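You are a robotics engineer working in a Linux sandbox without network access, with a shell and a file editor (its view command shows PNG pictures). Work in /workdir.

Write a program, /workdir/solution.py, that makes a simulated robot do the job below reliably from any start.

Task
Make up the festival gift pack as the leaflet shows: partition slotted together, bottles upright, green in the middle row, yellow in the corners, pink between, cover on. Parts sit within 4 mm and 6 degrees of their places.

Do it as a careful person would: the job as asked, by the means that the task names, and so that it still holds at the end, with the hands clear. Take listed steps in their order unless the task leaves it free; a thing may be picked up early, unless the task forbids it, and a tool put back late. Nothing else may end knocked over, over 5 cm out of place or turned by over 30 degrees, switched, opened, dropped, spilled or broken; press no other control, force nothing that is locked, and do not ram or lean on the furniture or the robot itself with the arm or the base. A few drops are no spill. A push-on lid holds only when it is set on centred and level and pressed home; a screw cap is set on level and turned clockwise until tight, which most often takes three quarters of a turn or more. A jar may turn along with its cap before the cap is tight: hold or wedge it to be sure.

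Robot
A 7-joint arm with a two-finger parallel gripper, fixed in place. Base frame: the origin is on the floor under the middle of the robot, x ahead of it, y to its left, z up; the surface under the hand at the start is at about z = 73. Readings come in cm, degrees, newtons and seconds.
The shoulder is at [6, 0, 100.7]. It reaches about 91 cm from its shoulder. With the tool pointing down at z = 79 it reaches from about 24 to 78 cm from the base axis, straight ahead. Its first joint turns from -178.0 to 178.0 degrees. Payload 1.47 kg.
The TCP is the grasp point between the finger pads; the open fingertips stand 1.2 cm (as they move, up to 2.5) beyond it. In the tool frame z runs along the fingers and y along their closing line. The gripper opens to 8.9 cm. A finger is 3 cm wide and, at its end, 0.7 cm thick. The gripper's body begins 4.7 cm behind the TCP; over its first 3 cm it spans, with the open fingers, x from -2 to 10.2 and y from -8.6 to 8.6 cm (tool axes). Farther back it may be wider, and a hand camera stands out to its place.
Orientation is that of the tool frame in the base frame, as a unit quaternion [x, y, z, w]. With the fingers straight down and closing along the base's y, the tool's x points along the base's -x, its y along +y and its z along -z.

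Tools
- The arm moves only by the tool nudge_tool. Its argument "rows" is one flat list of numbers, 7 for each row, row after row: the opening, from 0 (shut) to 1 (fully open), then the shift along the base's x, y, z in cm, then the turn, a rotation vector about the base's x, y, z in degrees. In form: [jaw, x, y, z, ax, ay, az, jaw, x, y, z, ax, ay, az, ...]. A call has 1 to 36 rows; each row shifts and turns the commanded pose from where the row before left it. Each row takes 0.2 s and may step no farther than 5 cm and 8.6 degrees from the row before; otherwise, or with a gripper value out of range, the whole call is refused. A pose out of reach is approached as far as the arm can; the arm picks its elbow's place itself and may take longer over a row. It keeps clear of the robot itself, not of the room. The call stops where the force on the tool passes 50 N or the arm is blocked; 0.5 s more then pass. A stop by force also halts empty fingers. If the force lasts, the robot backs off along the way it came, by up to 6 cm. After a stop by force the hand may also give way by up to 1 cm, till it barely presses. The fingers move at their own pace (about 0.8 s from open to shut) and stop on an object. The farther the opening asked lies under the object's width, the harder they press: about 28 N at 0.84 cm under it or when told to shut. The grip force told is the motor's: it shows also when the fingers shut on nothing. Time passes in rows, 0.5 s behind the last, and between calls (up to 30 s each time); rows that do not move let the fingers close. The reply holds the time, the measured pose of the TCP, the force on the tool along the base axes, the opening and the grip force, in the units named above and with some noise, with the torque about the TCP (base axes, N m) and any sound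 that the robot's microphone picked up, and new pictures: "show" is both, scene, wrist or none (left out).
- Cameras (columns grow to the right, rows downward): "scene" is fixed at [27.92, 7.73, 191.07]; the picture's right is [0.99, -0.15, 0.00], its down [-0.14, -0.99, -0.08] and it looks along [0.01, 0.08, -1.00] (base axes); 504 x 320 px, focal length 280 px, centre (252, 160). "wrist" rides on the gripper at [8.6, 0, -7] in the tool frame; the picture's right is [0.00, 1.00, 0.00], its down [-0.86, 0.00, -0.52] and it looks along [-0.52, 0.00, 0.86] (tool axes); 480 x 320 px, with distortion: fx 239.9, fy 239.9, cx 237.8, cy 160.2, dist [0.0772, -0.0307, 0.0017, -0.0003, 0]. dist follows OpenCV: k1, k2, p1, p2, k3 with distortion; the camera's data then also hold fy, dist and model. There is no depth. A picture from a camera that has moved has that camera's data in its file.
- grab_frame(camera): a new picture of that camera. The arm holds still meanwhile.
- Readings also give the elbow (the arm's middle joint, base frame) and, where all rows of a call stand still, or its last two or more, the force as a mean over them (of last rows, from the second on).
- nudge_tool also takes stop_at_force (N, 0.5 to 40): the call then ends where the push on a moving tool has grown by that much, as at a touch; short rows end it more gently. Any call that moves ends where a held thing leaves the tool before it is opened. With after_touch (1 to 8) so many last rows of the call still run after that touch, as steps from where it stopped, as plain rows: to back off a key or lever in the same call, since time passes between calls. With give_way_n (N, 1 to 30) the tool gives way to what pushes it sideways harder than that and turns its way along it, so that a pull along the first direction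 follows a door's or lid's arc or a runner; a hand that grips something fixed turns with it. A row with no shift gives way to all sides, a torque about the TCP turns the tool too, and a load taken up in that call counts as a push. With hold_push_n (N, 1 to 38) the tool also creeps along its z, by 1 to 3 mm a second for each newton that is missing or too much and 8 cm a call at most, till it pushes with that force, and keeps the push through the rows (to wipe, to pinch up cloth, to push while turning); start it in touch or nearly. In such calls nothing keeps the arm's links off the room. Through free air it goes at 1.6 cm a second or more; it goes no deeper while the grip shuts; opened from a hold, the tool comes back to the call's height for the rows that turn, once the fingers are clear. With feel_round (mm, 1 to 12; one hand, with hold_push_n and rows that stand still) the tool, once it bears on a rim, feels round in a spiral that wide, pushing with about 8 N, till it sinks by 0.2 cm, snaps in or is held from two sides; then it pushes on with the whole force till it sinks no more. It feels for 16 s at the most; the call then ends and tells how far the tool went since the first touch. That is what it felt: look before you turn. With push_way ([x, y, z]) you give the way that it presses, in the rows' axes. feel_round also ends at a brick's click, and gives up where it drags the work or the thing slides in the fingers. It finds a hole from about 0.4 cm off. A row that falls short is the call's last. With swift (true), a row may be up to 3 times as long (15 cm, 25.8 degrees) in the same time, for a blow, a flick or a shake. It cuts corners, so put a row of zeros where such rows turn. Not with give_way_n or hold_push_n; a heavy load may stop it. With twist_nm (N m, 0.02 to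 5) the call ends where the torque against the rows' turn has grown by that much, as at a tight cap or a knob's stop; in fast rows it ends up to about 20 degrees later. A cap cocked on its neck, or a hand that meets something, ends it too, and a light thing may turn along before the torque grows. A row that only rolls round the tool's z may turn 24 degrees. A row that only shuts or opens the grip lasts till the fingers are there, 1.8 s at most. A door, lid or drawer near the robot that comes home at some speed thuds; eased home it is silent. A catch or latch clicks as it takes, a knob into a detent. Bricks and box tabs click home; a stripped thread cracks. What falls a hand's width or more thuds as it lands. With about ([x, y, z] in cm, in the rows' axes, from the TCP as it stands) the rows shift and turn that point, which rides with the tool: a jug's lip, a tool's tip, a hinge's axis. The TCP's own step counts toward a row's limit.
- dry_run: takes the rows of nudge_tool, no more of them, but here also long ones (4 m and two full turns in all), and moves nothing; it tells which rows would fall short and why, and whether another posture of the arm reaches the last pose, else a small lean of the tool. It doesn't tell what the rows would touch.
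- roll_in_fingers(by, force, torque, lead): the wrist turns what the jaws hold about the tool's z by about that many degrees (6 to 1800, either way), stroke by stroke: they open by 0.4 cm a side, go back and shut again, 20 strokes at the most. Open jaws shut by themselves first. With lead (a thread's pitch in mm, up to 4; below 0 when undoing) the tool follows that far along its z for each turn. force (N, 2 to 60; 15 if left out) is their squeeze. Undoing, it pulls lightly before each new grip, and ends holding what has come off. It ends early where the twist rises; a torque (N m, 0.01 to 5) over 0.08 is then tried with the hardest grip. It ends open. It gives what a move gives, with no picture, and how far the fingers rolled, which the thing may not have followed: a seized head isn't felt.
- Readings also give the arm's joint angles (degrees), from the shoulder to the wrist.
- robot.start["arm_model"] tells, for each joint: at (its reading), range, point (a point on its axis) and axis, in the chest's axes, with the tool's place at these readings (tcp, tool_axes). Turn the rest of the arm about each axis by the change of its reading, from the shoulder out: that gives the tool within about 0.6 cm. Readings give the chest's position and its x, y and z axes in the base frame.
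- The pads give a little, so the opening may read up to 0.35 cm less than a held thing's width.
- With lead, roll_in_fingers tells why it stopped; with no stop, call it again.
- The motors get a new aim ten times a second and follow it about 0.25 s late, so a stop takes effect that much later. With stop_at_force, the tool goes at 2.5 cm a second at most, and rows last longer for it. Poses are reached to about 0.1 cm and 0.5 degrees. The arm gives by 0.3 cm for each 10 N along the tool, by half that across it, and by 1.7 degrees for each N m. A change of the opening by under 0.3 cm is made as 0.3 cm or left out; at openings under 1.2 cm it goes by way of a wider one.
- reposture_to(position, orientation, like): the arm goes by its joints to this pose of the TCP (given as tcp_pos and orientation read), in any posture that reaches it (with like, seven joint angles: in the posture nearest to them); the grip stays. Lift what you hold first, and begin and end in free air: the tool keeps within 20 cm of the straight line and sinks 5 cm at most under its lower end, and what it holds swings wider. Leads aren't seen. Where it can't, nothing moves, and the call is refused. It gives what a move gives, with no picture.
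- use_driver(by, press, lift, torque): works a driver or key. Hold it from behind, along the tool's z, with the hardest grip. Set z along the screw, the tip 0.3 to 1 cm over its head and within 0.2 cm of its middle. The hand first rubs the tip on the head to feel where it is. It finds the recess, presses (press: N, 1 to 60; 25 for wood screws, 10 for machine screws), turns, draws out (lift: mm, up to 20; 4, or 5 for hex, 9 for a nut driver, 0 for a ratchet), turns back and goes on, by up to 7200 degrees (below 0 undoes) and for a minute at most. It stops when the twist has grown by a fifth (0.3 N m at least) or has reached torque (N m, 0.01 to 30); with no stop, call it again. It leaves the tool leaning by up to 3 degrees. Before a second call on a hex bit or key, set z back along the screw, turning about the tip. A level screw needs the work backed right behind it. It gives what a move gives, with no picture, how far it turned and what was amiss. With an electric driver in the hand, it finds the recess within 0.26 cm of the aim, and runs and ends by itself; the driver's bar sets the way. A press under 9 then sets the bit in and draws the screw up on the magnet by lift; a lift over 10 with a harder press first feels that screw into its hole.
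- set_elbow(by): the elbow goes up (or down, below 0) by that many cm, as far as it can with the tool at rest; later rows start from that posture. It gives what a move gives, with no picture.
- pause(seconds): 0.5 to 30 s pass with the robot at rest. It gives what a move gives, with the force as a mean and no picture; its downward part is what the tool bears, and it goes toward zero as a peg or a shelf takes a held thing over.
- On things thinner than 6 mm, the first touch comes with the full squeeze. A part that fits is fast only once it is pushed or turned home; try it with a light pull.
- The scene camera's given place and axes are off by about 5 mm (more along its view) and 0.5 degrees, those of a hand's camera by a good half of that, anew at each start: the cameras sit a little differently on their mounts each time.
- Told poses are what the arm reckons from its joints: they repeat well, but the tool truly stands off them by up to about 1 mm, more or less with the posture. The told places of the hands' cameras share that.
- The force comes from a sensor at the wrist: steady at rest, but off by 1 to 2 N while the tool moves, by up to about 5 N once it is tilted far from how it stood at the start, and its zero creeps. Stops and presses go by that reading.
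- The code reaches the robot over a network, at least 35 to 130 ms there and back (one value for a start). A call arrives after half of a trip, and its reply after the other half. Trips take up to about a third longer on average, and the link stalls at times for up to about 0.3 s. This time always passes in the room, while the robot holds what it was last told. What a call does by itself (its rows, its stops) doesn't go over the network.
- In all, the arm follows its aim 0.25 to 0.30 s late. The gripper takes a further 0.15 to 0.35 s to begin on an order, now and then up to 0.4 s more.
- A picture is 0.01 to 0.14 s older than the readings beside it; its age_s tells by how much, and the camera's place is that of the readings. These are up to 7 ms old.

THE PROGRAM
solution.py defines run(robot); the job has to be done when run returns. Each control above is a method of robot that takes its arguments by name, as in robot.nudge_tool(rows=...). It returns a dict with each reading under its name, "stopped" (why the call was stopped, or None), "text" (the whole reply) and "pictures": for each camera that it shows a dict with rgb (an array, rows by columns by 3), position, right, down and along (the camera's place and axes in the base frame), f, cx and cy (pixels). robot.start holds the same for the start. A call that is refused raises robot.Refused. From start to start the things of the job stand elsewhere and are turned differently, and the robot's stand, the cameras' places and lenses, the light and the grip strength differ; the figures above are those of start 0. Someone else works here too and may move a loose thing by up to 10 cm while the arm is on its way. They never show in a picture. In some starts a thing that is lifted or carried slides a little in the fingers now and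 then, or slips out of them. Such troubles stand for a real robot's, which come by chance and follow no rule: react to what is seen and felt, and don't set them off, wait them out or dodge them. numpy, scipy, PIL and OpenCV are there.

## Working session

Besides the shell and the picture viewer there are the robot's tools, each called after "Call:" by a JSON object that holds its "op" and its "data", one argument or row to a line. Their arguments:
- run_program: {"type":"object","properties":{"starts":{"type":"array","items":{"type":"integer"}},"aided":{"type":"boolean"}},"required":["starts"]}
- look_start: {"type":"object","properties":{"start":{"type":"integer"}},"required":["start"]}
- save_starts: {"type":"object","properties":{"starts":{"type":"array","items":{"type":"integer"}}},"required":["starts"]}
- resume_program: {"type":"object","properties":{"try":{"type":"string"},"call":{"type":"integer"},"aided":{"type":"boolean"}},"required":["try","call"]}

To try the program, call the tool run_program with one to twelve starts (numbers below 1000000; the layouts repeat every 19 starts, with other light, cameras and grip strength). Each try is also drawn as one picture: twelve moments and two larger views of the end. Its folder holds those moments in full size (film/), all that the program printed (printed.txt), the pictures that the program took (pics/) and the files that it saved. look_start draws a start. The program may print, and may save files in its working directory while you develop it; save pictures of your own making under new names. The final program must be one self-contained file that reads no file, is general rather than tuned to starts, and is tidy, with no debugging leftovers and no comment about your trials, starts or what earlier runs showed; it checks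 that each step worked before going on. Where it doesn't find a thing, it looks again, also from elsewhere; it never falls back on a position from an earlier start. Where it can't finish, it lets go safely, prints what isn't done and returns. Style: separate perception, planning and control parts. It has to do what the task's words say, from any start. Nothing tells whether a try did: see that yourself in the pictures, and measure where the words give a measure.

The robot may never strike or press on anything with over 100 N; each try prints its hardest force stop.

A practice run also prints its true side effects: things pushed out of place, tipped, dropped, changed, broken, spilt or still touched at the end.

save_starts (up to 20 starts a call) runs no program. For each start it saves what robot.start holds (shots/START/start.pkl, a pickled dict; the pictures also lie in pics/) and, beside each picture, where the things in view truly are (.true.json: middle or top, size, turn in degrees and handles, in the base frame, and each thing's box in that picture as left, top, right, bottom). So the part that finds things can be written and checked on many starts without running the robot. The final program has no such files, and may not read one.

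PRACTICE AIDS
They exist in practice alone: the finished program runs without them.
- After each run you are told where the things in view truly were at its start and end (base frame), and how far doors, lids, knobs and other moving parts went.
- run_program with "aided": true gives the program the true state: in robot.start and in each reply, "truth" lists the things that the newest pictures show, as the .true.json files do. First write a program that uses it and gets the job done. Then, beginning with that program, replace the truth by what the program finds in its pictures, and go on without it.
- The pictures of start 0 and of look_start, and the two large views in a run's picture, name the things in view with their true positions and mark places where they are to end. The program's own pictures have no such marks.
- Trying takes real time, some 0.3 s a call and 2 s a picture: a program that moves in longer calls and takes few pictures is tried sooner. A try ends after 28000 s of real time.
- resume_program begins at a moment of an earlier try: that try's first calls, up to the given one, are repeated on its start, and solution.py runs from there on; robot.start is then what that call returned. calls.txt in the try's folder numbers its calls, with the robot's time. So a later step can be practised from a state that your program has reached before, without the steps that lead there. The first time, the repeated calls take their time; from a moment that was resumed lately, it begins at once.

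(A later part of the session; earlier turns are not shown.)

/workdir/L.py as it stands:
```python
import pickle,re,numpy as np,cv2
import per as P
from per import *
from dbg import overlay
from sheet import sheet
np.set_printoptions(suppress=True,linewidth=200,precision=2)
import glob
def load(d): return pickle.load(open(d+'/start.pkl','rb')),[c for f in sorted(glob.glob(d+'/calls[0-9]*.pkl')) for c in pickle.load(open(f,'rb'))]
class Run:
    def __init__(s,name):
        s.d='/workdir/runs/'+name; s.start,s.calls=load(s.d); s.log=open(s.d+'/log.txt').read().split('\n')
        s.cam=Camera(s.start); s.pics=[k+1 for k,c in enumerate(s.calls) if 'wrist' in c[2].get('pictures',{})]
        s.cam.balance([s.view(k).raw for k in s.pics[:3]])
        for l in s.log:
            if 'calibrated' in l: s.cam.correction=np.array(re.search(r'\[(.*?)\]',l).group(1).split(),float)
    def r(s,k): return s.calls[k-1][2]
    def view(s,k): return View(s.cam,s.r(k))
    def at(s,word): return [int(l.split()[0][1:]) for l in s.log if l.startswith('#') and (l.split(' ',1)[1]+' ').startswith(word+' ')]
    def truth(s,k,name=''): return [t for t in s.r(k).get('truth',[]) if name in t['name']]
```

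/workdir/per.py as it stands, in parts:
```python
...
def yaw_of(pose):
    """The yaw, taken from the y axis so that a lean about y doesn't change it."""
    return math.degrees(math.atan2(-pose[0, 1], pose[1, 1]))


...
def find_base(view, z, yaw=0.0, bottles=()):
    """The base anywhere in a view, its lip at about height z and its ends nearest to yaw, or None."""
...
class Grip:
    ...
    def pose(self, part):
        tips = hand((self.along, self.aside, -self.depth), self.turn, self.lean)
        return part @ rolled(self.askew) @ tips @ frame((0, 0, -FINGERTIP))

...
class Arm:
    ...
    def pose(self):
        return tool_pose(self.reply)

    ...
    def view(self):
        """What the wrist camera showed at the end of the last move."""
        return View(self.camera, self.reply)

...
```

```bash
cd /workdir && sed -n 1,520p src/d_ctl.py
```

```text
# =============================================================================
# Control: the arm
# =============================================================================
class Mishap(Exception):
    """A step went wrong in a way that another attempt may mend."""


class OutOfReach(Mishap):
    """The arm fell short of its aim."""


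class Jam(Mishap):
    """A part does not go into its place."""


class NotYet(Exception):
    """A step has to wait till other parts are out of the way."""


class GiveUp(Exception):
    """The job can't be carried on."""


@dataclass
class Load:
    """The part in the fingers."""
    handling: Handling
    held: np.ndarray            # its pose in the tool's frame
    way: list                   # the tool's poses by which it came from where it waited


def yielding(push):
    """The level step by which the hand gives way to a push."""
    return np.clip(0.06 * push[:2], -0.1, 0.1) * (np.linalg.norm(push[:2]) > 0.6)


class Arm:
    """Moves the tool along paths and keeps the latest readings."""

    def __init__(self, robot, camera, planner):
        self.robot, self.camera, self.planner = robot, camera, planner
        self.reply = robot.start
        self.aim = self.pose    # the pose that the arm was last told to hold
        self.opening = self.gap
        self.load = None

    @property
    def pose(self):
        return tool_pose(self.reply)

    @property
    def gap(self):
        return self.reply['finger_gap']

    @property
    def wrench(self):
        """The force on the tool and the torque about it."""
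        return np.array([self.reply.get('mean force', self.reply['wrist_force']), self.reply['torque']], float)

    def follow(self, path, opening=None, rest=0, look=False, **options):
        """Runs through a path's poses, then stands for rest rows. Tells whether it touched nothing."""
        if opening is not None:
            self.opening = opening
        path = list(path) + [path[-1]] * rest
        while path:
            rows = self.next_rows(path)
            if look and not path:
                options['show'] = 'wrist'
            self.reply = self.robot.nudge_tool(rows=rows, **options)
            self.take_stock(settled=rest >= 2 and not path)
            if self.reply['stopped']:
                if 'stop_at_force' in options:
                    return False
                raise Mishap(f"the arm was stopped: {self.reply['stopped']}")
        return True

    def next_rows(self, path):
        """Takes as much off the front of a path as one call can run, and moves the aim there."""
        rows = []
        while path and len(rows) < 36:
            steps = steady(self.aim, path[0], 4.9)
            turn = (rotation_of(steps[0]) * rotation_of(self.aim).inv()).as_rotvec(degrees=True)
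            rows.append([min(1.0, self.opening / FULL_GAP), *(steps[0][:3, 3] - self.aim[:3, 3]), *turn])
            self.aim = steps[0]
            if len(steps) == 1:
                path.pop(0)
        return [float(value) for row in rows for value in row]

    def take_stock(self, settled):
        """Brings the aim into line with the readings, and notices if the load is gone."""
        length, turn = separation(self.aim, self.pose)
        if turn > (0.6 if settled else 2.0):
            self.aim = self.pose
        elif self.reply['stopped'] or length > (0.13 if settled else 0.8):
            note('resync', length) if not self.reply['stopped'] else None
            self.aim = frame(self.pose[:3, 3], turn=rotation_of(self.aim))
        if self.load and self.gap < self.load.handling.width / 2:
            self.load = None
            raise Mishap('the part slipped out of the fingers')
        if length > 1.5 and not self.reply['stopped']:
            raise OutOfReach('the arm fell short of its aim')

    def glide(self, goal, pace=2.5, **options):
        self.follow(straight(self.aim, goal, pace), **options)

    def swing(self, goal, pace=2.8, **options):
        self.follow(self.planner.swing(self.aim, goal, pace), **options)

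    def rise(self, z):
        """Goes up to a height: straight at first, then as the arm's reach allows."""
        if self.aim[2, 3] < z - 0.5:
            free = raised(self.aim, min(6.0, z - self.aim[2, 3]))
            top = self.planner.within_reach(at_least(free, z))
            try:
                self.follow(straight(self.aim, free, 1.5) + straight(free, top, 2.5))
            except OutOfReach:
                self.glide(top)

    def travel(self, goal):
        """Takes the empty hand through free air, and brings the elbow back up."""
        try:
            self.reply = self.robot.reposture_to(position=goal[:3, 3].tolist(),
                                                 orientation=rotation_of(goal).as_quat().tolist(),
                                                 like=self.planner.posture(goal).tolist())
        except self.robot.Refused:
            self.swing(goal)
        else:
            self.aim = goal
            self.take_stock(settled=False)

    def view_from(self, pose, opening=None):
        self.swing(pose, 2.2 if self.load else 2.8, opening=opening, rest=2, look=True)
        return self.view()

    def view(self):
        """What the wrist camera showed at the end of the last move."""
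        return View(self.camera, self.reply)

    def touches(self, goal, force, pace=0.4):
        """Creeps toward a goal. Tells whether it met something on the way."""
        return not self.follow(steady(self.aim, goal, pace), stop_at_force=force)

    def creep(self, goal):
        """Creeps to a goal, trying once more after a touch. Tells whether it got there, or very nearly."""
        return any(not self.touches(goal, 5.0) or separation(self.pose, goal)[0] < 0.7 for _ in range(2))

    def lower_into(self, seat):
        """Lowers the load till it stands on its seat, and presses it home. Tells whether it could."""
        tare, below = self.wrench, raised(seat, -0.5)
        if self.load.handling is STRIP:
            if not self.thread_in(raised(seat, BASE_DEPTH), tare):
                return False
            below[:2, 3] = self.aim[:2, 3]
        for _ in range(8):
            top = at_least(below, self.aim[2, 3])
            near = raised(below, min(top[2, 3] - below[2, 3], 0.9))
            if self.follow([top] + steady(top, near, 0.35) + steady(near, below, 0.15), stop_at_force=3.5):
                return False
            note('down', self.pose[:3, 3] - seat[:3, 3])
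            if self.pose[2, 3] - seat[2, 3] < self.load.handling.slide:
                return self.press(raised(below, -0.2), tare)
            if not self.ease_past(tare):
                return False
            below[:2, 3] = self.aim[:2, 3]
        return False

    def thread_in(self, mouth, tare):
        """Feels a strip in past the base's lip. It backs off from an end that bears, lest it turn in the fingers."""
        self.touches(raised(mouth, 1.0), 3.5)
        across = self.pose[:3, 1]
        step, along = np.array([0, 0, -0.12]), np.cross([0, 0, 1], across)
        for _ in range(45):
            push, torque = self.feel(step, tare)
            step = np.r_[yielding(push), -0.12]
            if push[2] > 1.0:
                step += [0, 0, 0.17] - 0.08 * np.sign(torque @ across) * along
            elif self.aim[2, 3] < mouth[2, 3] - 0.55:
                return True
        return False

    def press(self, goal, tare):
        """Presses the load down lightly, and eases off again. Tells whether it was borne."""
        if self.touches(goal, 7.0, 0.15):
            return True
        borne = (self.wrench - tare)[0, 2] > 3.0
        self.follow([raised(self.aim, self.pose[2, 3] - self.aim[2, 3])])
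        return borne

    def ease_past(self, tare):
        """Presses lightly on what the load has caught on and yields sideways. Tells whether it came free."""
        step = np.array([0, 0, -0.12])
        for _ in range(7):
            push, _ = self.feel(step, tare)
            if step[2] < 0 and push[2] < 0.7 and np.linalg.norm(push[:2]) < 1.0:
                return True
            step = np.r_[yielding(push), -0.12 if push[2] < 2.8 else 0.0 if push[2] < 4.0 else 0.08]
        return False

    def feel(self, step, tare):
        """Takes a small step, and returns the push and the torque that the load then meets."""
        self.follow([shifted(self.aim, step)], rest=3)
        note('  press', self.pose[:3, 3], *(self.wrench - tare))
        return self.wrench - tare

    def let_go(self):
        opening, self.load = self.load.handling.opening, None
        try:
            self.follow([self.aim], opening, rest=3)
        except Mishap:          # a stop halts the fingers too
            self.follow([self.aim], opening, rest=3)


# =============================================================================
# Control: looking for things
# =============================================================================
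class Lookout:
    """Takes the camera about and keeps track of where things are."""

    def __init__(self, arm, places):
        self.arm, self.camera, self.planner = arm, arm.camera, arm.planner
        self.cells = [place for place in places if place.handling is BOTTLE]
        self.table = TABLE_Z
        self.base = self.rack = self.cover = None
        self.crate = None       # the middle of the board that the bottles wait on
        self.racked = []        # (kind, pose) of the strips that were last seen in the rack
        self.slotted = []       # the places that hold their strips
        self.waiting = []       # (colour, pose) of the bottles that aren't packed yet
        self.packed = {}        # for each cell that holds its bottle, the bottle's pose in the base's frame
        self.fallen = {}        # for a colour, the pose of a bottle that lies where it can't be got at yet
        self.twists = itertools.cycle((0, 30, -30))     # each search is made from other sides

    @property
    def bottles(self):
        """(colour, pose) of all of the bottles that are known to stand."""
        return self.waiting + [(cell.kind, self.base @ pose) for cell, pose in self.packed.items()]

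    def lacks(self, colour):
        return sum(other == colour for other, _ in self.bottles) < BOTTLES_PER_COLOUR

    def point(self, position, height):
        return np.array([*position[:2], self.table + height])

    def fly_over(self, pose):
        """Takes the empty hand over the top of everything till it is above a pose."""
        self.arm.rise(self.table + TRAVEL_HEIGHT)
        self.arm.travel(self.planner.within_reach(at_least(pose, self.table + TRAVEL_HEIGHT)))

    def go_to(self, pose, opening):
        self.fly_over(pose)
        self.arm.swing(pose, opening=opening, rest=2)

    def visit(self, stations, opening=None):
        """Takes the empty hand to each station, and yields the views."""
        self.fly_over(stations[0])
        for station in stations:
            try:
                yield self.arm.view_from(station, opening)
            except OutOfReach:
                yield self.arm.view_from(self.arm.aim)

    def survey(self):
        """Looks along the table till it has seen the base, the cover, the strips and the bottles."""
        self.arm.rise(self.table + 39)
        views, caps, racks = [], [], []
        for bearing in (40, 0, 80, -40, 20, 60, 120, -20, 100):
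            station = self.planner.station(self.planner.around(bearing, 56, self.table), 54)
            view, = self.visit([station], FULL_GAP)
            views.append(view)
            self.camera.balance([seen.raw for seen in views])
            if self.base is None and (found := find_base(view, self.table + BASE_HEIGHT)):
                self.base = found.pose
            if self.cover is None and (found := find_cover(view, self.table + BOARD + COVER_HEIGHT)):
                self.cover = found.pose
            if found := find_rack(view, self.table + BOARD + STRIP_HEIGHT):
                racks.append(found)
            caps += [f.pose[:3, 3] for _, f in find_caps([view], *view.footprint(self.table + BOARD + BOTTLE_HEIGHT))]
            if len(views) >= 3 and self.base is not None and self.cover is not None and racks and len(caps) >= 10:
                self.rack = max(racks, key=lambda rack: rack[0])[1]
                self.crate = np.median([cap for cap in caps if apart(frame(cap), self.base) > 15] or caps, 0)
                return
        raise GiveUp('not all of the parts could be found')

    def calibrate(self):
        """Learns the camera's true seat and the table's height from the empty base."""
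        for _ in range(3):
            centre, stations = self.base[:3, 3], []
            for twist, lean, distance, aside in ((0, 0, 33, 0), (80, 0, 33, 7), (80, 29, 29, -7), (0, 29, 27, 0),
                                                 (-80, 29, 29, 7), (-80, 0, 33, -7), (0, 15, 34, 9)):
                heading = self.planner.homeward(centre) + twist
                stations.append(self.planner.station(centre + aside * unit(heading + 90), distance, heading, lean))
            found = calibrate(self.camera, list(self.visit(stations)), self.base)
            note('calibrated', self.camera.correction, found)
            if found.holds(0.85):
                self.base, self.table = found.pose, found.pose[2, 3] - BASE_HEIGHT
                return
            self.camera.correction = np.zeros(6)
            self.seek_base()
        raise GiveUp('the base could not be measured')

    # ---- the base ------------------------------------------------------------
    def fit_base(self, views, guess):
        """The base's fit near a guess, allowing for all that is known to hide it."""
        load = self.arm.load
        through_cover = load is not None and load.handling is COVER
        for view in views:
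            view.bottles = [pose for _, pose in self.waiting]
            if through_cover:
                view.cover = view.tool @ load.held
            elif load and load.handling is BOTTLE:
                view.bottles.append(view.tool @ load.held)
        caps = self.packed.values()
        shape = CapShape([cap[:3, 3] for cap in caps]) if through_cover else BaseShape(caps)
        found = fit(views, shape, guess, (0.5, 0.5, 0, 0, 0, 2))
        note('base', found)
        return found

    def update_base(self, views):
        """Measures the base where it was, or wherever else the last view shows it. Tells whether it could."""
        def sure(candidate):
            return candidate.holds(0.5, 30) and candidate.doubt[:2].max() < 0.04

        found, z = self.fit_base(views, self.base), self.base[2, 3]
        if not sure(found) and (elsewhere := find_base(views[-1], z, yaw_of(self.base), self.packed.values())):
            found = self.fit_base(views[-1:], raised(elsewhere.pose, z - elsewhere.pose[2, 3]))
        if sure(found):
            self.base = found.pose
        return sure(found)

    def seek_base(self):
        stations = self.planner.stations_round(self.base[:3, 3], 34)
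        if not any(self.update_base([view]) for view in self.visit(stations, FULL_GAP)):
            raise GiveUp('the base could not be found again')

    def in_base(self, pose):
        return (np.abs(transform(inverse(self.base), pose[:3, 3])[:2]) < LIP_HALF).all()

    # ---- the parts that wait -------------------------------------------------
    def board(self):
        """The middle of the top of the board with the rack and the cover; its y axis points to the table's edge."""
        rack = frame(self.point(self.rack[:3, 3], BOARD), yaw_of(self.rack))
        return nearest_way_round(rack, yaw_of(self.cover)) @ frame((0, -RACK_ON_BOARD, 0))

    def neighbours(self, strip):
        return [(kind, pose) for kind, pose in self.racked if is_another(1.0, strip, [pose])]

    def can_wait(self, strip, kind):
        """Whether a fallen strip lies low and clear of the base, while another of its kind stands in the rack."""
        ends = [face_of(strip) @ frame((side * STRIP_LENGTH[kind] / 2, 0, 0)) for side in (-1, 0, 1)]
        return lies_flat(strip) and kind in dict(self.racked) and not any(self.in_base(end) for end in ends)

    def bears(self, strip):
        """Whether a strip lies on the cover."""
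        return (np.abs(transform(inverse(self.cover), face_of(strip)[:3, 3])) < (*COVER_HALF, 1.8)).all()

    def bed(self, strip):
        """The pose and the half sizes of the top on which a lying strip can be slid about."""
        if self.bears(strip):
            return self.cover, COVER_HALF
        return self.board() @ frame((0, BOARD_HALF[1] - 44, -BOARD)), (99, 50)

    def obstacles(self, part, floor=BOARD + COMB, sunk=0.0):
        """What stands round a part, with a floor at a height over the table and the cover sunk by some way."""
        board = self.board()
        tops = [(frame(self.point(part[:3, 3], floor)), (99, 99)), (raised(board, -0.4), BOARD_HALF),
                (raised(self.cover, -sunk), COVER_HALF), (raised(self.cover, KNOB_HEIGHT), (KNOB_RADIUS,) * 2)]
        combs = [(board @ frame((side * COMB_SPACING / 2, RACK_ON_BOARD, COMB)), COMB_HALF) for side in (1, -1)]
        walls = [(self.base @ frame(unit(90 * side) * (LIP_HALF[side % 2] + 0.5), 90 * side),
                  (0.5, LIP_HALF[1 - side % 2] + 1.0)) for side in range(4)]
        bottles = [(raised(frame(pose[:3, 3], yaw), -depth), (half, 0.45 * half))
                   for _, pose in self.bottles if apart(pose, part) < 30
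                   for depth, half in ((0, CAP_RADIUS + 0.3), (3.0, BOTTLE_RADIUS)) for yaw in range(0, 180, 45)]
        standing = self.neighbours(part) + [(place.kind, self.base @ place.pose) for place in self.slotted]
        strips = [(pose, (STRIP_LENGTH[kind] / 2, STRIP_THICKNESS / 2)) for kind, pose in standing]
        return Obstacles(tops + combs + walls + bottles + strips)

    def obstacles_over_bed(self, strip):
        """What stands round a lying strip, for fingers that feel their way down to what it lies on."""
        return self.obstacles(strip, floor=-1.0, sunk=0.8 * self.bears(strip))

    def standing_strips(self, kind):
        """Yields the poses of the strips of a kind in the rack, in the order in which they are best taken."""
        centre = self.point(self.rack[:3, 3], BOARD + STRIP_HEIGHT)
        heading = yaw_of(nearest_way_round(self.rack, self.planner.homeward(centre)))
        for k, view in enumerate(self.visit(self.planner.stations_round(centre, 24, heading), FULL_GAP)):
            half, turn = (6, 6) if k == 0 else (14, 30)
            self.racked = [strip for strip in find_strips(view, frame(centre, heading), (half, half), turn)
                           if not self.in_base(strip[1])]
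            note('strips', self.racked)
            if len(self.racked) == STRIP_COUNT:
                self.rack = frame(np.median([pose[:3, 3] for _, pose in self.racked], 0), yaw_of(self.racked[0][1]))
            poses = [pose for other, pose in self.racked if other == kind]
            for pose in sorted(poses, key=lambda pose: -apart(pose, self.cover)):
                close = self.arm.view_from(self.planner.station(pose[:3, 3], 21, yaw_of(pose)))
                found = fit([close], StripShape(kind), pose, (0.5, 0.5, 0, 0, 0, 2), (0.3, 0.15))
                note('strip', found)
                if found.holds(0.4):
                    yield found.pose

    def seek_fallen_strip(self, kind, count):
        """The pose of a strip that has fallen; None if count of its kind stand in the rack, or if none is found."""
        rack, base = self.rack[:3, 3], self.base[:3, 3]
        known, twist = None, next(self.twists)
        for spot, height in ((rack, 4), ((rack + base) / 2, 4), (base, 4), (self.cover[:3, 3], 10)):
            stations = self.planner.stations_aslant(self.point(spot, height), self.planner.homeward(spot) + twist / 2)
            views = list(self.visit(stations, FULL_GAP))
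            guesses = []
            if known is None:
                standing, askew = sort_rack(views, frame(self.point(rack, BOARD + STRIP_HEIGHT), yaw_of(self.rack)))
                note('standing', count, ' '.join(k for k, _ in standing))
                if sum(other == kind for other, _ in standing) >= count:
                    return None
                hidden = [strip for strip in self.racked if all(apart(strip[1], pose) > 1.2 for _, pose in standing)]
                self.racked = standing + hidden
                known = [pose for _, pose in self.racked] + [self.base @ place.pose for place in self.slotted]
                guesses = [(0.0, pose) for other, pose in askew if other == kind]
            fallen = find_fallen_strips(views, kind, self.table)
            guesses = [guess for guess in fallen if shows_strip(views, kind, *guess)] + guesses
            note('fallen', guesses)
            for pose in [pose for score, pose in guesses if is_another(score, pose, known)][:3]:
                middle = transform(pose, (0, 0, -STRIP_HEIGHT / 2))
                heading = self.planner.homeward(middle) + wrap(yaw_along(pose) - self.planner.homeward(middle), 180)
                score, pose = measure_strip(list(self.visit(self.planner.stations_aslant(middle, heading))), kind, pose)
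                if pose is not None and is_another(score, pose, known):
                    return resting(pose, self.table)
        return None

    def count_bottles(self):
        """Lists the upright bottles that aren't packed, looking from more sides while some are missing."""
        crate = frame(self.point(self.crate, BOARD + BOTTLE_HEIGHT))
        heading = self.planner.homeward(self.crate) + next(self.twists)
        views, self.waiting = [], []
        for view in self.visit(self.planner.stations_round(crate[:3, 3] + 10 * unit(heading), 38, heading), FULL_GAP):
            views.append(view)
            if len(views) < 3:
                continue
            for colour, found in find_caps(views[-3:], crate, (40, 40)):
                near = apart(found.pose, crate) < 23 or apart(found.pose, self.base) < 17
                if near and all(apart(found.pose, pose) > 3.5 for _, pose in self.bottles):
                    self.waiting.append((colour, found.pose))
            note('bottles', [(c, p[:3, 3]) for c, p in self.waiting])
            if not any(self.lacks(colour) for colour in COLOURS):
                break

    def locate_crate(self):
        """Counts the bottles while the crate is full, each time round the middle of those found before."""
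        for _ in range(3):
            self.count_bottles()
            if self.waiting:
                self.crate = np.mean([pose[:3, 3] for _, pose in self.waiting], 0)
            if len(self.waiting) >= len(self.cells):
                return

    def seek_stray_bottle(self, colour):
        """The pose of a bottle of a colour that the count has missed, or None."""
        standing = [pose for other, pose in self.bottles if other == colour]

        def maps_of(spot):
            stations = self.planner.stations_aslant(self.point(spot, max(8.0, spot[2] - self.table)))
            return [BottleMap(view, colour, standing) for view in self.visit(stations, FULL_GAP)]

        crate, base = self.point(self.crate, 0), self.point(self.base[:3, 3], 0)
        outward = 12 * unit(self.planner.bearing(crate))
        for spot in ((crate + base) / 2, crate, base, crate + outward, crate - 0.7 * outward, 1.4 * crate - 0.4 * base,
                     self.point(self.cover[:3, 3], 17)):
            maps = maps_of(spot)
            score, pose = find_fallen_bottle(maps, self.point(spot, 0))
            note('stray', colour, score, transform(pose, (0, 0, -6.2)), pose)
            if score > 0.5:
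                middle = transform(pose, (0, 0, -BOTTLE_HEIGHT / 2))
                score, pose = find_fallen_bottle(maps + maps_of(middle), self.point(middle, 0))
                note('stray2', colour, score, transform(pose, (0, 0, -6.2)), pose)
                if score > 0.6 and self.obstacles(pose, floor=0.0).gaps(axis_of(pose, 2.0)).min() > 0.5:
                    return toppled(pose[:3, 3], pose[:3, 2])
        return None

    def is_blocked(self, cell):
        """Whether a fallen bottle lies over a cell."""
        seat = self.base @ cell.pose
        return any(apart(frame(point), seat) < 2 * BOTTLE_RADIUS and point[2] > self.base[2, 3]
                   for pose in self.fallen.values() for point in axis_of(pose))

    def next_bottle(self, colour):
        """Strikes the bottle of a colour that is nearest to the base off the list, and returns its pose."""
        choices = [k for k, (other, _) in enumerate(self.waiting) if other == colour]
        if not choices:
            raise NotYet(f'no {colour} bottle can be got at')
        return self.waiting.pop(min(choices, key=lambda k: apart(self.waiting[k][1], self.base)))[1]

    def seek_cover(self):
        """Measures the cover, whether it still waits or lies on the pack. Tells whether it could."""
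        heights = (BOARD + COVER_HEIGHT, BASE_HEIGHT - LEDGE_DEPTH + COVER_HEIGHT)
        stations = [self.planner.stations_round(self.point(pose[:3, 3], height), 26)
                    for pose, height in zip((self.cover, self.base), heights)]
        for view in self.visit([station for pair in zip(*stations) for station in pair], FULL_GAP):
            for height in heights:
                if found := find_cover(view, self.table + height):
                    note('cover', found)
                    self.cover = nearest_way_round(found.pose, self.planner.bearing(found.pose[:3, 3]) + 90)
                    return True
        return False

    # ---- the parts that were put in ------------------------------------------
    def views_of(self, seat, distance, aside, turn=90):
        """Two views of a pose in the pack, from either side."""
        centre = seat[:3, 3] - 4 * unit(self.planner.bearing(seat[:3, 3]))
        offset = aside * unit(yaw_of(seat) + turn)
        stations = [self.planner.station(centre + side * offset, distance) for side in (1, -1)]
        return list(self.visit(stations, FULL_GAP))

    def inspect(self, place):
        """Looks at a place from two sides, and if need be from two more. Tells whether its part sits in it."""
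        for distance, aside, turn in ((24, 5, 90), (28, 7, 45)):
            views = self.views_of(self.base @ place.pose, distance, aside, turn)
            if place.handling is not COVER and not self.update_base(views):
                self.seek_base()
            elif place in self.review_cells(views) if place.handling is BOTTLE else self.shows(views, place):
                return True
        self.packed.pop(place, None)
        return False
```

```bash
cd /workdir && cat runs/063_start85/log.txt | cut -c1-220 | head -60; cat src/a_head.py
```

```text
#15 calibrated [0. 0. 0. 0. 0. 0.] [[28.46 37.83 79.82] yaw 39.0 tilt 0.0 sup 0.00 n 25 sd [0.03 0.07 0.13 0.   0.   0.35]]
#17 base [[27.77 38.18 79.95] yaw 39.1 tilt 0.0 sup 0.37 n 105 sd [0.01 0.01 0.   0.   0.   0.1 ]]
#18 base [[28.11 37.66 79.95] yaw 39.2 tilt 0.0 sup 0.01 n 47 sd [0.01 0.43 0.   0.   0.   0.17]]
#19 base [[28.02 37.98 79.95] yaw 39.0 tilt 0.0 sup 0.39 n 102 sd [0.01 0.01 0.   0.   0.   0.11]]
#20 base [[28.27 38.41 79.95] yaw 39.1 tilt 0.0 sup 0.01 n 58 sd [0.43 0.02 0.   0.   0.   0.2 ]]
#21 base [[28.69 37.11 79.95] yaw 39.2 tilt 0.0 sup 0.06 n 50 sd [0.02 0.08 0.   0.   0.   0.22]]
#22 base [[28.49 37.97 79.95] yaw 38.7 tilt 0.0 sup 0.01 n 43 sd [0.02 0.43 0.   0.   0.   0.28]]
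#23 base [[28.33 37.88 79.95] yaw 38.9 tilt 0.0 sup 0.44 n 104 sd [0.02 0.02 0.   0.   0.   0.21]]
#23 base [[28.7  41.56 79.95] yaw 128.8 tilt 0.0 sup 0.49 n 123 sd [0.02 0.03 0.   0.   0.   0.18]]
"""Makes up the festival gift pack: partition, twelve bottles, cover.

Lengths are in cm, angles in degrees, forces in N. A pose is a 4 x 4 matrix in
the base frame. A part's own frame sits in the middle of its top face, with x
along its length and z up.
"""
import contextlib
import functools
import itertools
import math
from dataclasses import dataclass, replace

import cv2
import numpy as np
from scipy.ndimage import gaussian_filter1d, map_coordinates
from scipy.optimize import least_squares
from scipy.spatial.transform import Rotation

# =============================================================================
# The parts and the hand
# =============================================================================
TABLE_Z = 73.0                  # first guess; the base gives the true height
BOARD = 0.8                     # thickness of the boards that the parts wait on
BOARD_HALF = (13.0, 15.0)       # of the board with the rack and the cover
RACK_ON_BOARD = 9.4             # from its middle, toward the table's edge
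COMB = 1.5                      # height of the rack's two rows of teeth
COMB_HALF = (0.55, 5.5)
COMB_SPACING = 13.3

BASE_HEIGHT = 6.0               # the base's frame is level with its gold lip
BASE_DEPTH = 5.2
LIP_HALF = (10.45, 7.8)
LIP_SECTION = np.array([[0, 0], [0, -1.0], [0.3, 0], [0.6, -0.45], [0.6, -1.0]])
LEDGE_DEPTH = 1.0               # the cover stands on the ledge round the lip
PITCH = 5.3                     # from cell to cell

STRIP_COUNT = 5
STRIP_HEIGHT = 6.0
STRIP_THICKNESS = 0.3
STRIP_SPACING = 2.3             # in the rack
STRIP_TOPS = {                  # the stretches of each strip's upper edge
    'long': [(-10.25, -5.8), (-4.8, -0.5), (0.5, 4.8), (5.8, 10.25)],
    'short': [(-7.55, 7.55)],
}
STRIP_LENGTH = {'long': 20.7, 'short': 15.4}
STRIP_SLOTS = {                 # their middles, along the strip and up from its centre
    'long': [(-PITCH, 1.5), (0, 1.5), (PITCH, 1.5)],
    'short': [(-PITCH / 2, -1.5), (PITCH / 2, -1.5)],
}

BOTTLES_PER_COLOUR = 4
BOTTLE_HEIGHT = 12.4
BOTTLE_RADIUS = 2.25
CAP_HEIGHT = 1.8
CAP_RADIUS = 1.41               # at the rim of its top
CAP_ROUNDING = 0.1              # how far that rim lies under the top
BOTTLE_PROFILE = ([0, CAP_HEIGHT, 2.2, 5.0, BOTTLE_HEIGHT], [1.5, 1.5, 1.3, BOTTLE_RADIUS, BOTTLE_RADIUS])
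LABEL = (6.2, 10.2)             # from and to which depth under the top it reaches
COLOURS = ('green', 'pink', 'yellow')

COVER_HEIGHT = 9.0
COVER_HALF = (11.45, 8.8)
RIBBON_HALF_WIDTH = 1.1
KNOB_RADIUS = 1.85
KNOB_HEIGHT = 2.5

FULL_GAP = 8.88
FINGER_HALF_WIDTH = 1.5
FINGER_PROFILE = ([0, 0.85, 0.9, 4.3, 7.1],             # distances from its tip,
                  [0.75, 0.75, 1.42, 1.42, 4.4],        # its thickness there
                  [FINGER_HALF_WIDTH] * 2 + [1.0] * 3)  # and half its width
FINGERTIP = 2.45                # how far nearly shut fingers reach beyond the TCP


# =============================================================================
# Geometry
# =============================================================================
def frame(position=(0, 0, 0), yaw=0.0, turn=None):
    """The pose at a position, turned by yaw about z or by a Rotation."""
    pose = np.eye(4)
    if turn is None:
        turn = Rotation.from_euler('z', yaw, degrees=True)
    pose[:3, :3] = turn.as_matrix()
    pose[:3, 3] = position
    return pose


def small_move(six):
    """The pose for a shift and a rotation vector."""
    return frame(six[:3], turn=Rotation.from_rotvec(six[3:], degrees=True))


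def small_moves(sixes):
    """The poses for an array of shifts and rotation vectors."""
    poses = np.tile(np.eye(4), (len(sixes), 1, 1))
    poses[:, :3, :3] = Rotation.from_rotvec(sixes[:, 3:], degrees=True).as_matrix()
    poses[:, :3, 3] = sixes[:, :3]
    return poses


def rolled(angle):
    """The turn about x."""
    return small_move((0, 0, 0, angle, 0, 0))


def shifted(pose, shift):
    """The pose moved along the base's axes."""
    return frame(shift) @ pose


def raised(pose, height):
    return shifted(pose, (0, 0, height))


def inverse(pose):
    return np.linalg.inv(pose)


def transform(pose, points):
    return np.asarray(points, float) @ pose[:3, :3].T + pose[:3, 3]


def rotation_of(pose):
    return Rotation.from_matrix(pose[:3, :3])


def yaw_of(pose):
    """The yaw, taken from the y axis so that a lean about y doesn't change it."""
    return math.degrees(math.atan2(-pose[0, 1], pose[1, 1]))


def yaw_along(pose):
    """The yaw, taken from the x axis so that a roll about x doesn't change it."""
    return math.degrees(math.atan2(pose[1, 0], pose[0, 0]))


def tilt_of(pose):
    return math.degrees(math.acos(min(1.0, abs(pose[2, 2]))))


def roll_of(pose):
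    """How far a pose is turned about its own x axis."""
    return math.degrees(math.atan2(pose[2, 1], pose[2, 2]))


def wrap(angle, period=360.0):
    return (angle + period / 2) % period - period / 2


def normalised(vectors):
    return vectors / (np.linalg.norm(vectors, axis=-1, keepdims=True) + 1e-9)


def unit(angle):
    """The level unit vector at an angle from x."""
    return np.array([math.cos(math.radians(angle)), math.sin(math.radians(angle)), 0.0])


def nearest_way_round(pose, yaw):
    """The pose of a part whose two ends are alike, named so that its yaw is nearest to the one given."""
    return pose @ frame(yaw=180 * round(wrap(yaw - yaw_of(pose)) / 180))


def levelled(pose):
    return frame(pose[:3, 3], yaw_along(pose))


def apart(a, b):
    """The level distance between two poses."""
    return float(np.linalg.norm(a[:2, 3] - b[:2, 3]))
```

```bash
cd /workdir && cat build.sh && ls runs | awk -F_ '{print $1}' | sort | uniq -c | tr '\n' ' ' && nproc && head -c 600 per.py; cat same.py; cat > t_base.py <<'E'
from L import *
R=Run('063_start85')
print([ (t['name'],t) for t in R.start.get('truth',[]) if 'base' in t['name']][:1])
R.cam.correction=np.zeros(6)
import time
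for k in R.pics:
    v=R.view(k); t0=time.time()
    f=find_base(v,79.0)
    print(k, None if f is None else (f.pose[:3,3], round(yaw_of(f.pose),1), round(f.support,2), f.matches, f.doubt[:3]), round(time.time()-t0,2), [ (t['name'],t.get('middle') or t.get('top')) for t in R.truth(k,'base')][:1])
E
python t_base.py
```

```text
#!/bin/bash
# dev build: solution.py with logging.  "./build.sh final": the clean program.  "./build.sh drop SEED [extra.py]": drops parts on purpose
cd /workdir; cat src/a_head.py src/b_see.py src/b_stray.py src/b_bottle.py src/c_plan.py src/d_ctl.py > /tmp/all.py
grep -v '^ *note(' /tmp/all.py > final.py
(cat /tmp/all.py; printf '\n\ndef note(*words):\n    pass\n') > per.py
if [ "$1" = final ]; then cp final.py solution.py
elif [ "$1" = drop ]; then (cat /tmp/all.py src/y_drop.py $3; echo "SEED = $2"; cat src/z_dev.py) > solution.py
else cat /tmp/all.py src/z_dev.py > solution.py; fi
python -c "import solution, final, per"
      1 002       1 003       1 004       1 005       8 006       2 007       2 008       1 009       2 010       1 011       1 012       6 013       3 014       6 015      12 016       6 017       6 018      12 019       8 020       4 021       3 022       8 023      12 024      12 025       8 026       7 027       4 028       1 029       6 030       1 031       5 032      12 033       1 034       1 035       1 036       1 037       1 038      12 039       8 040       6 041       8 042       4 043       6 044       6 045       8 046       5 047       4 048      10 049      12 050       4 051       1 052       6 053       1 054       1 055      10 056       1 057       1 058       1 059       1 060       1 061       1 062      10 063 2
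"""Makes up the festival gift pack: partition, twelve bottles, cover.

Lengths are in cm, angles in degrees, forces in N. A pose is a 4 x 4 matrix in
the base frame. A part's own frame sits in the middle of its top face, with x
along its length and z up.
"""
import contextlib
import functools
import itertools
import math
from dataclasses import dataclass, replace

import cv2
import numpy as np
from scipy.ndimage import gaussian_filter1d, map_coordinates
from scipy.optimize import least_squares
from scipy.spatial.transform import Rotation

# ====================================================="""dev: does the current code make the same calls as src_v5a on recorded replies?"""
import sys,pickle,glob,os,types,io,contextlib,numpy as np
from multiprocessing import Pool
ORDER='a_head b_see b_stray b_bottle c_plan d_ctl'.split()
def calls_of(src,d):
    old=open(d+'/solution.py').read()
    code=''.join(open(f'{src}/{n}.py').read() for n in ORDER)+'\ndef note(*w): pass\n'
    if '# ---- development: drops' in old: code+=old[old.index('# ---- development: drops'):old.index('# ---- development wrapper')]
    m=types.ModuleType('m'); sys.modules['m']=m; exec(compile(code,src,'exec'),m.__dict__)
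    start=pickle.load(open(d+'/start.pkl','rb')); calls=[c for f in sorted(glob.glob(d+'/calls[0-9]*.pkl')) for c in pickle.load(open(f,'rb'))]
    class End(BaseException): pass
    out=[]
    class Fake:
        Refused=type('Refused',(Exception,),{}); k=0
        def __getattr__(s,name):
            def g(**k):
                if s.k>=len(calls): raise End
                if calls[s.k][0]!=name:
                    if name=='reposture_to': raise s.Refused
                    raise End
                out.append(k); s.k+=1; return calls[s.k-1][2]
            return g
    f=Fake(); f.start=start
    try:
        with contextlib.redirect_stdout(io.StringIO()): m.run(f)
    except End: pass
    return out,[c[1] for c in calls]
def eq(a,b): return a.keys()==b.keys() and all(a[k]==b[k] if isinstance(a[k],str) else np.shape(a[k])==np.shape(b[k]) and np.allclose(a[k],b[k],atol=1e-3) for k in a)
def first(a,b): return next((k for k,(x,y) in enumerate(zip(a,b)) if not eq(x,y)),min(len(a),len(b)))
def job(d):
    new,rec=calls_of('src',d); n=first(new,rec)
    if n==len(rec): return f'{d}: same as recorded, {n}'
    old,_=calls_of(os.environ.get('OLD','src_v5a'),d)
    return f'{d}: recorded {len(rec)}, new=rec to {n}, old=rec to {first(old,rec)}, new=old to {first(new,old)} of {len(new)}/{len(old)}'
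if __name__=='__main__':
    ds=[d for a in sys.argv[1:] for d in sorted(glob.glob(f'runs/{a}'))]
    with Pool(2) as p:
        for r in p.imap(job,ds): print(r,flush=True)
[('gift pack base', {'name': 'gift pack base', 'centre': [28.6, 41.9, 76.0], 'size': [23.1, 17.8, 6.0], 'yaw': -51.0, 'tilt': 0, 'foot_top_z': [73.0, 79.0]})]
3 (array([28.67, 41.79, 78.21]), -50.9, np.float64(0.98), 187, array([0.03, 0.02, 0.06])) 0.27 [('gift pack base', None)]
5 None 0.21 [('gift pack base', None)]
7 (array([28.75, 42.03, 78.41]), -50.8, np.float64(0.94), 193, array([0.03, 0.02, 0.1 ])) 0.22 [('gift pack base', None)]
9 None 0.23 [('gift pack base', None)]
10 None 0.24 [('gift pack base', None)]
11 None 0.17 [('gift pack base', None)]
12 None 0.16 [('gift pack base', None)]
13 (array([28.46, 41.68, 78.18]), -50.9, np.float64(0.97), 223, array([0.01, 0.01, 0.02])) 0.14 [('gift pack base', None)]
14 None 0.23 [('gift pack base', None)]
15 None 0.21 [('gift pack base', None)]
17 (array([28.74, 41.9 , 78.27]), -50.9, np.float64(1.0), 254, array([0.01, 0.01, 0.02])) 0.16 [('gift pack base', None)]
18 (array([28.75, 41.95, 78.23]), -50.9, np.float64(1.0), 254, array([0.01, 0.01, 0.02])) 0.16 [('gift pack base', None)]
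19 None 0.19 [('gift pack base', None)]
20 (array([28.68, 41.89, 78.32]), -50.9, np.float64(0.98), 250, array([0.02, 0.01, 0.04])) 0.2 [('gift pack base', None)]
21 (array([28.73, 42.01, 78.36]), -50.9, np.float64(0.76), 207, array([0.02, 0.02, 0.06])) 0.23 [('gift pack base', None)]
22 (array([28.73, 41.93, 78.39]), -51.2, np.float64(0.89), 237, array([0.02, 0.02, 0.05])) 0.22 [('gift pack base', None)]
23 (array([28.7 , 41.82, 78.28]), -51.1, np.float64(0.93), 211, array([0.03, 0.02, 0.05])) 0.22 [('gift pack base', None)]
```

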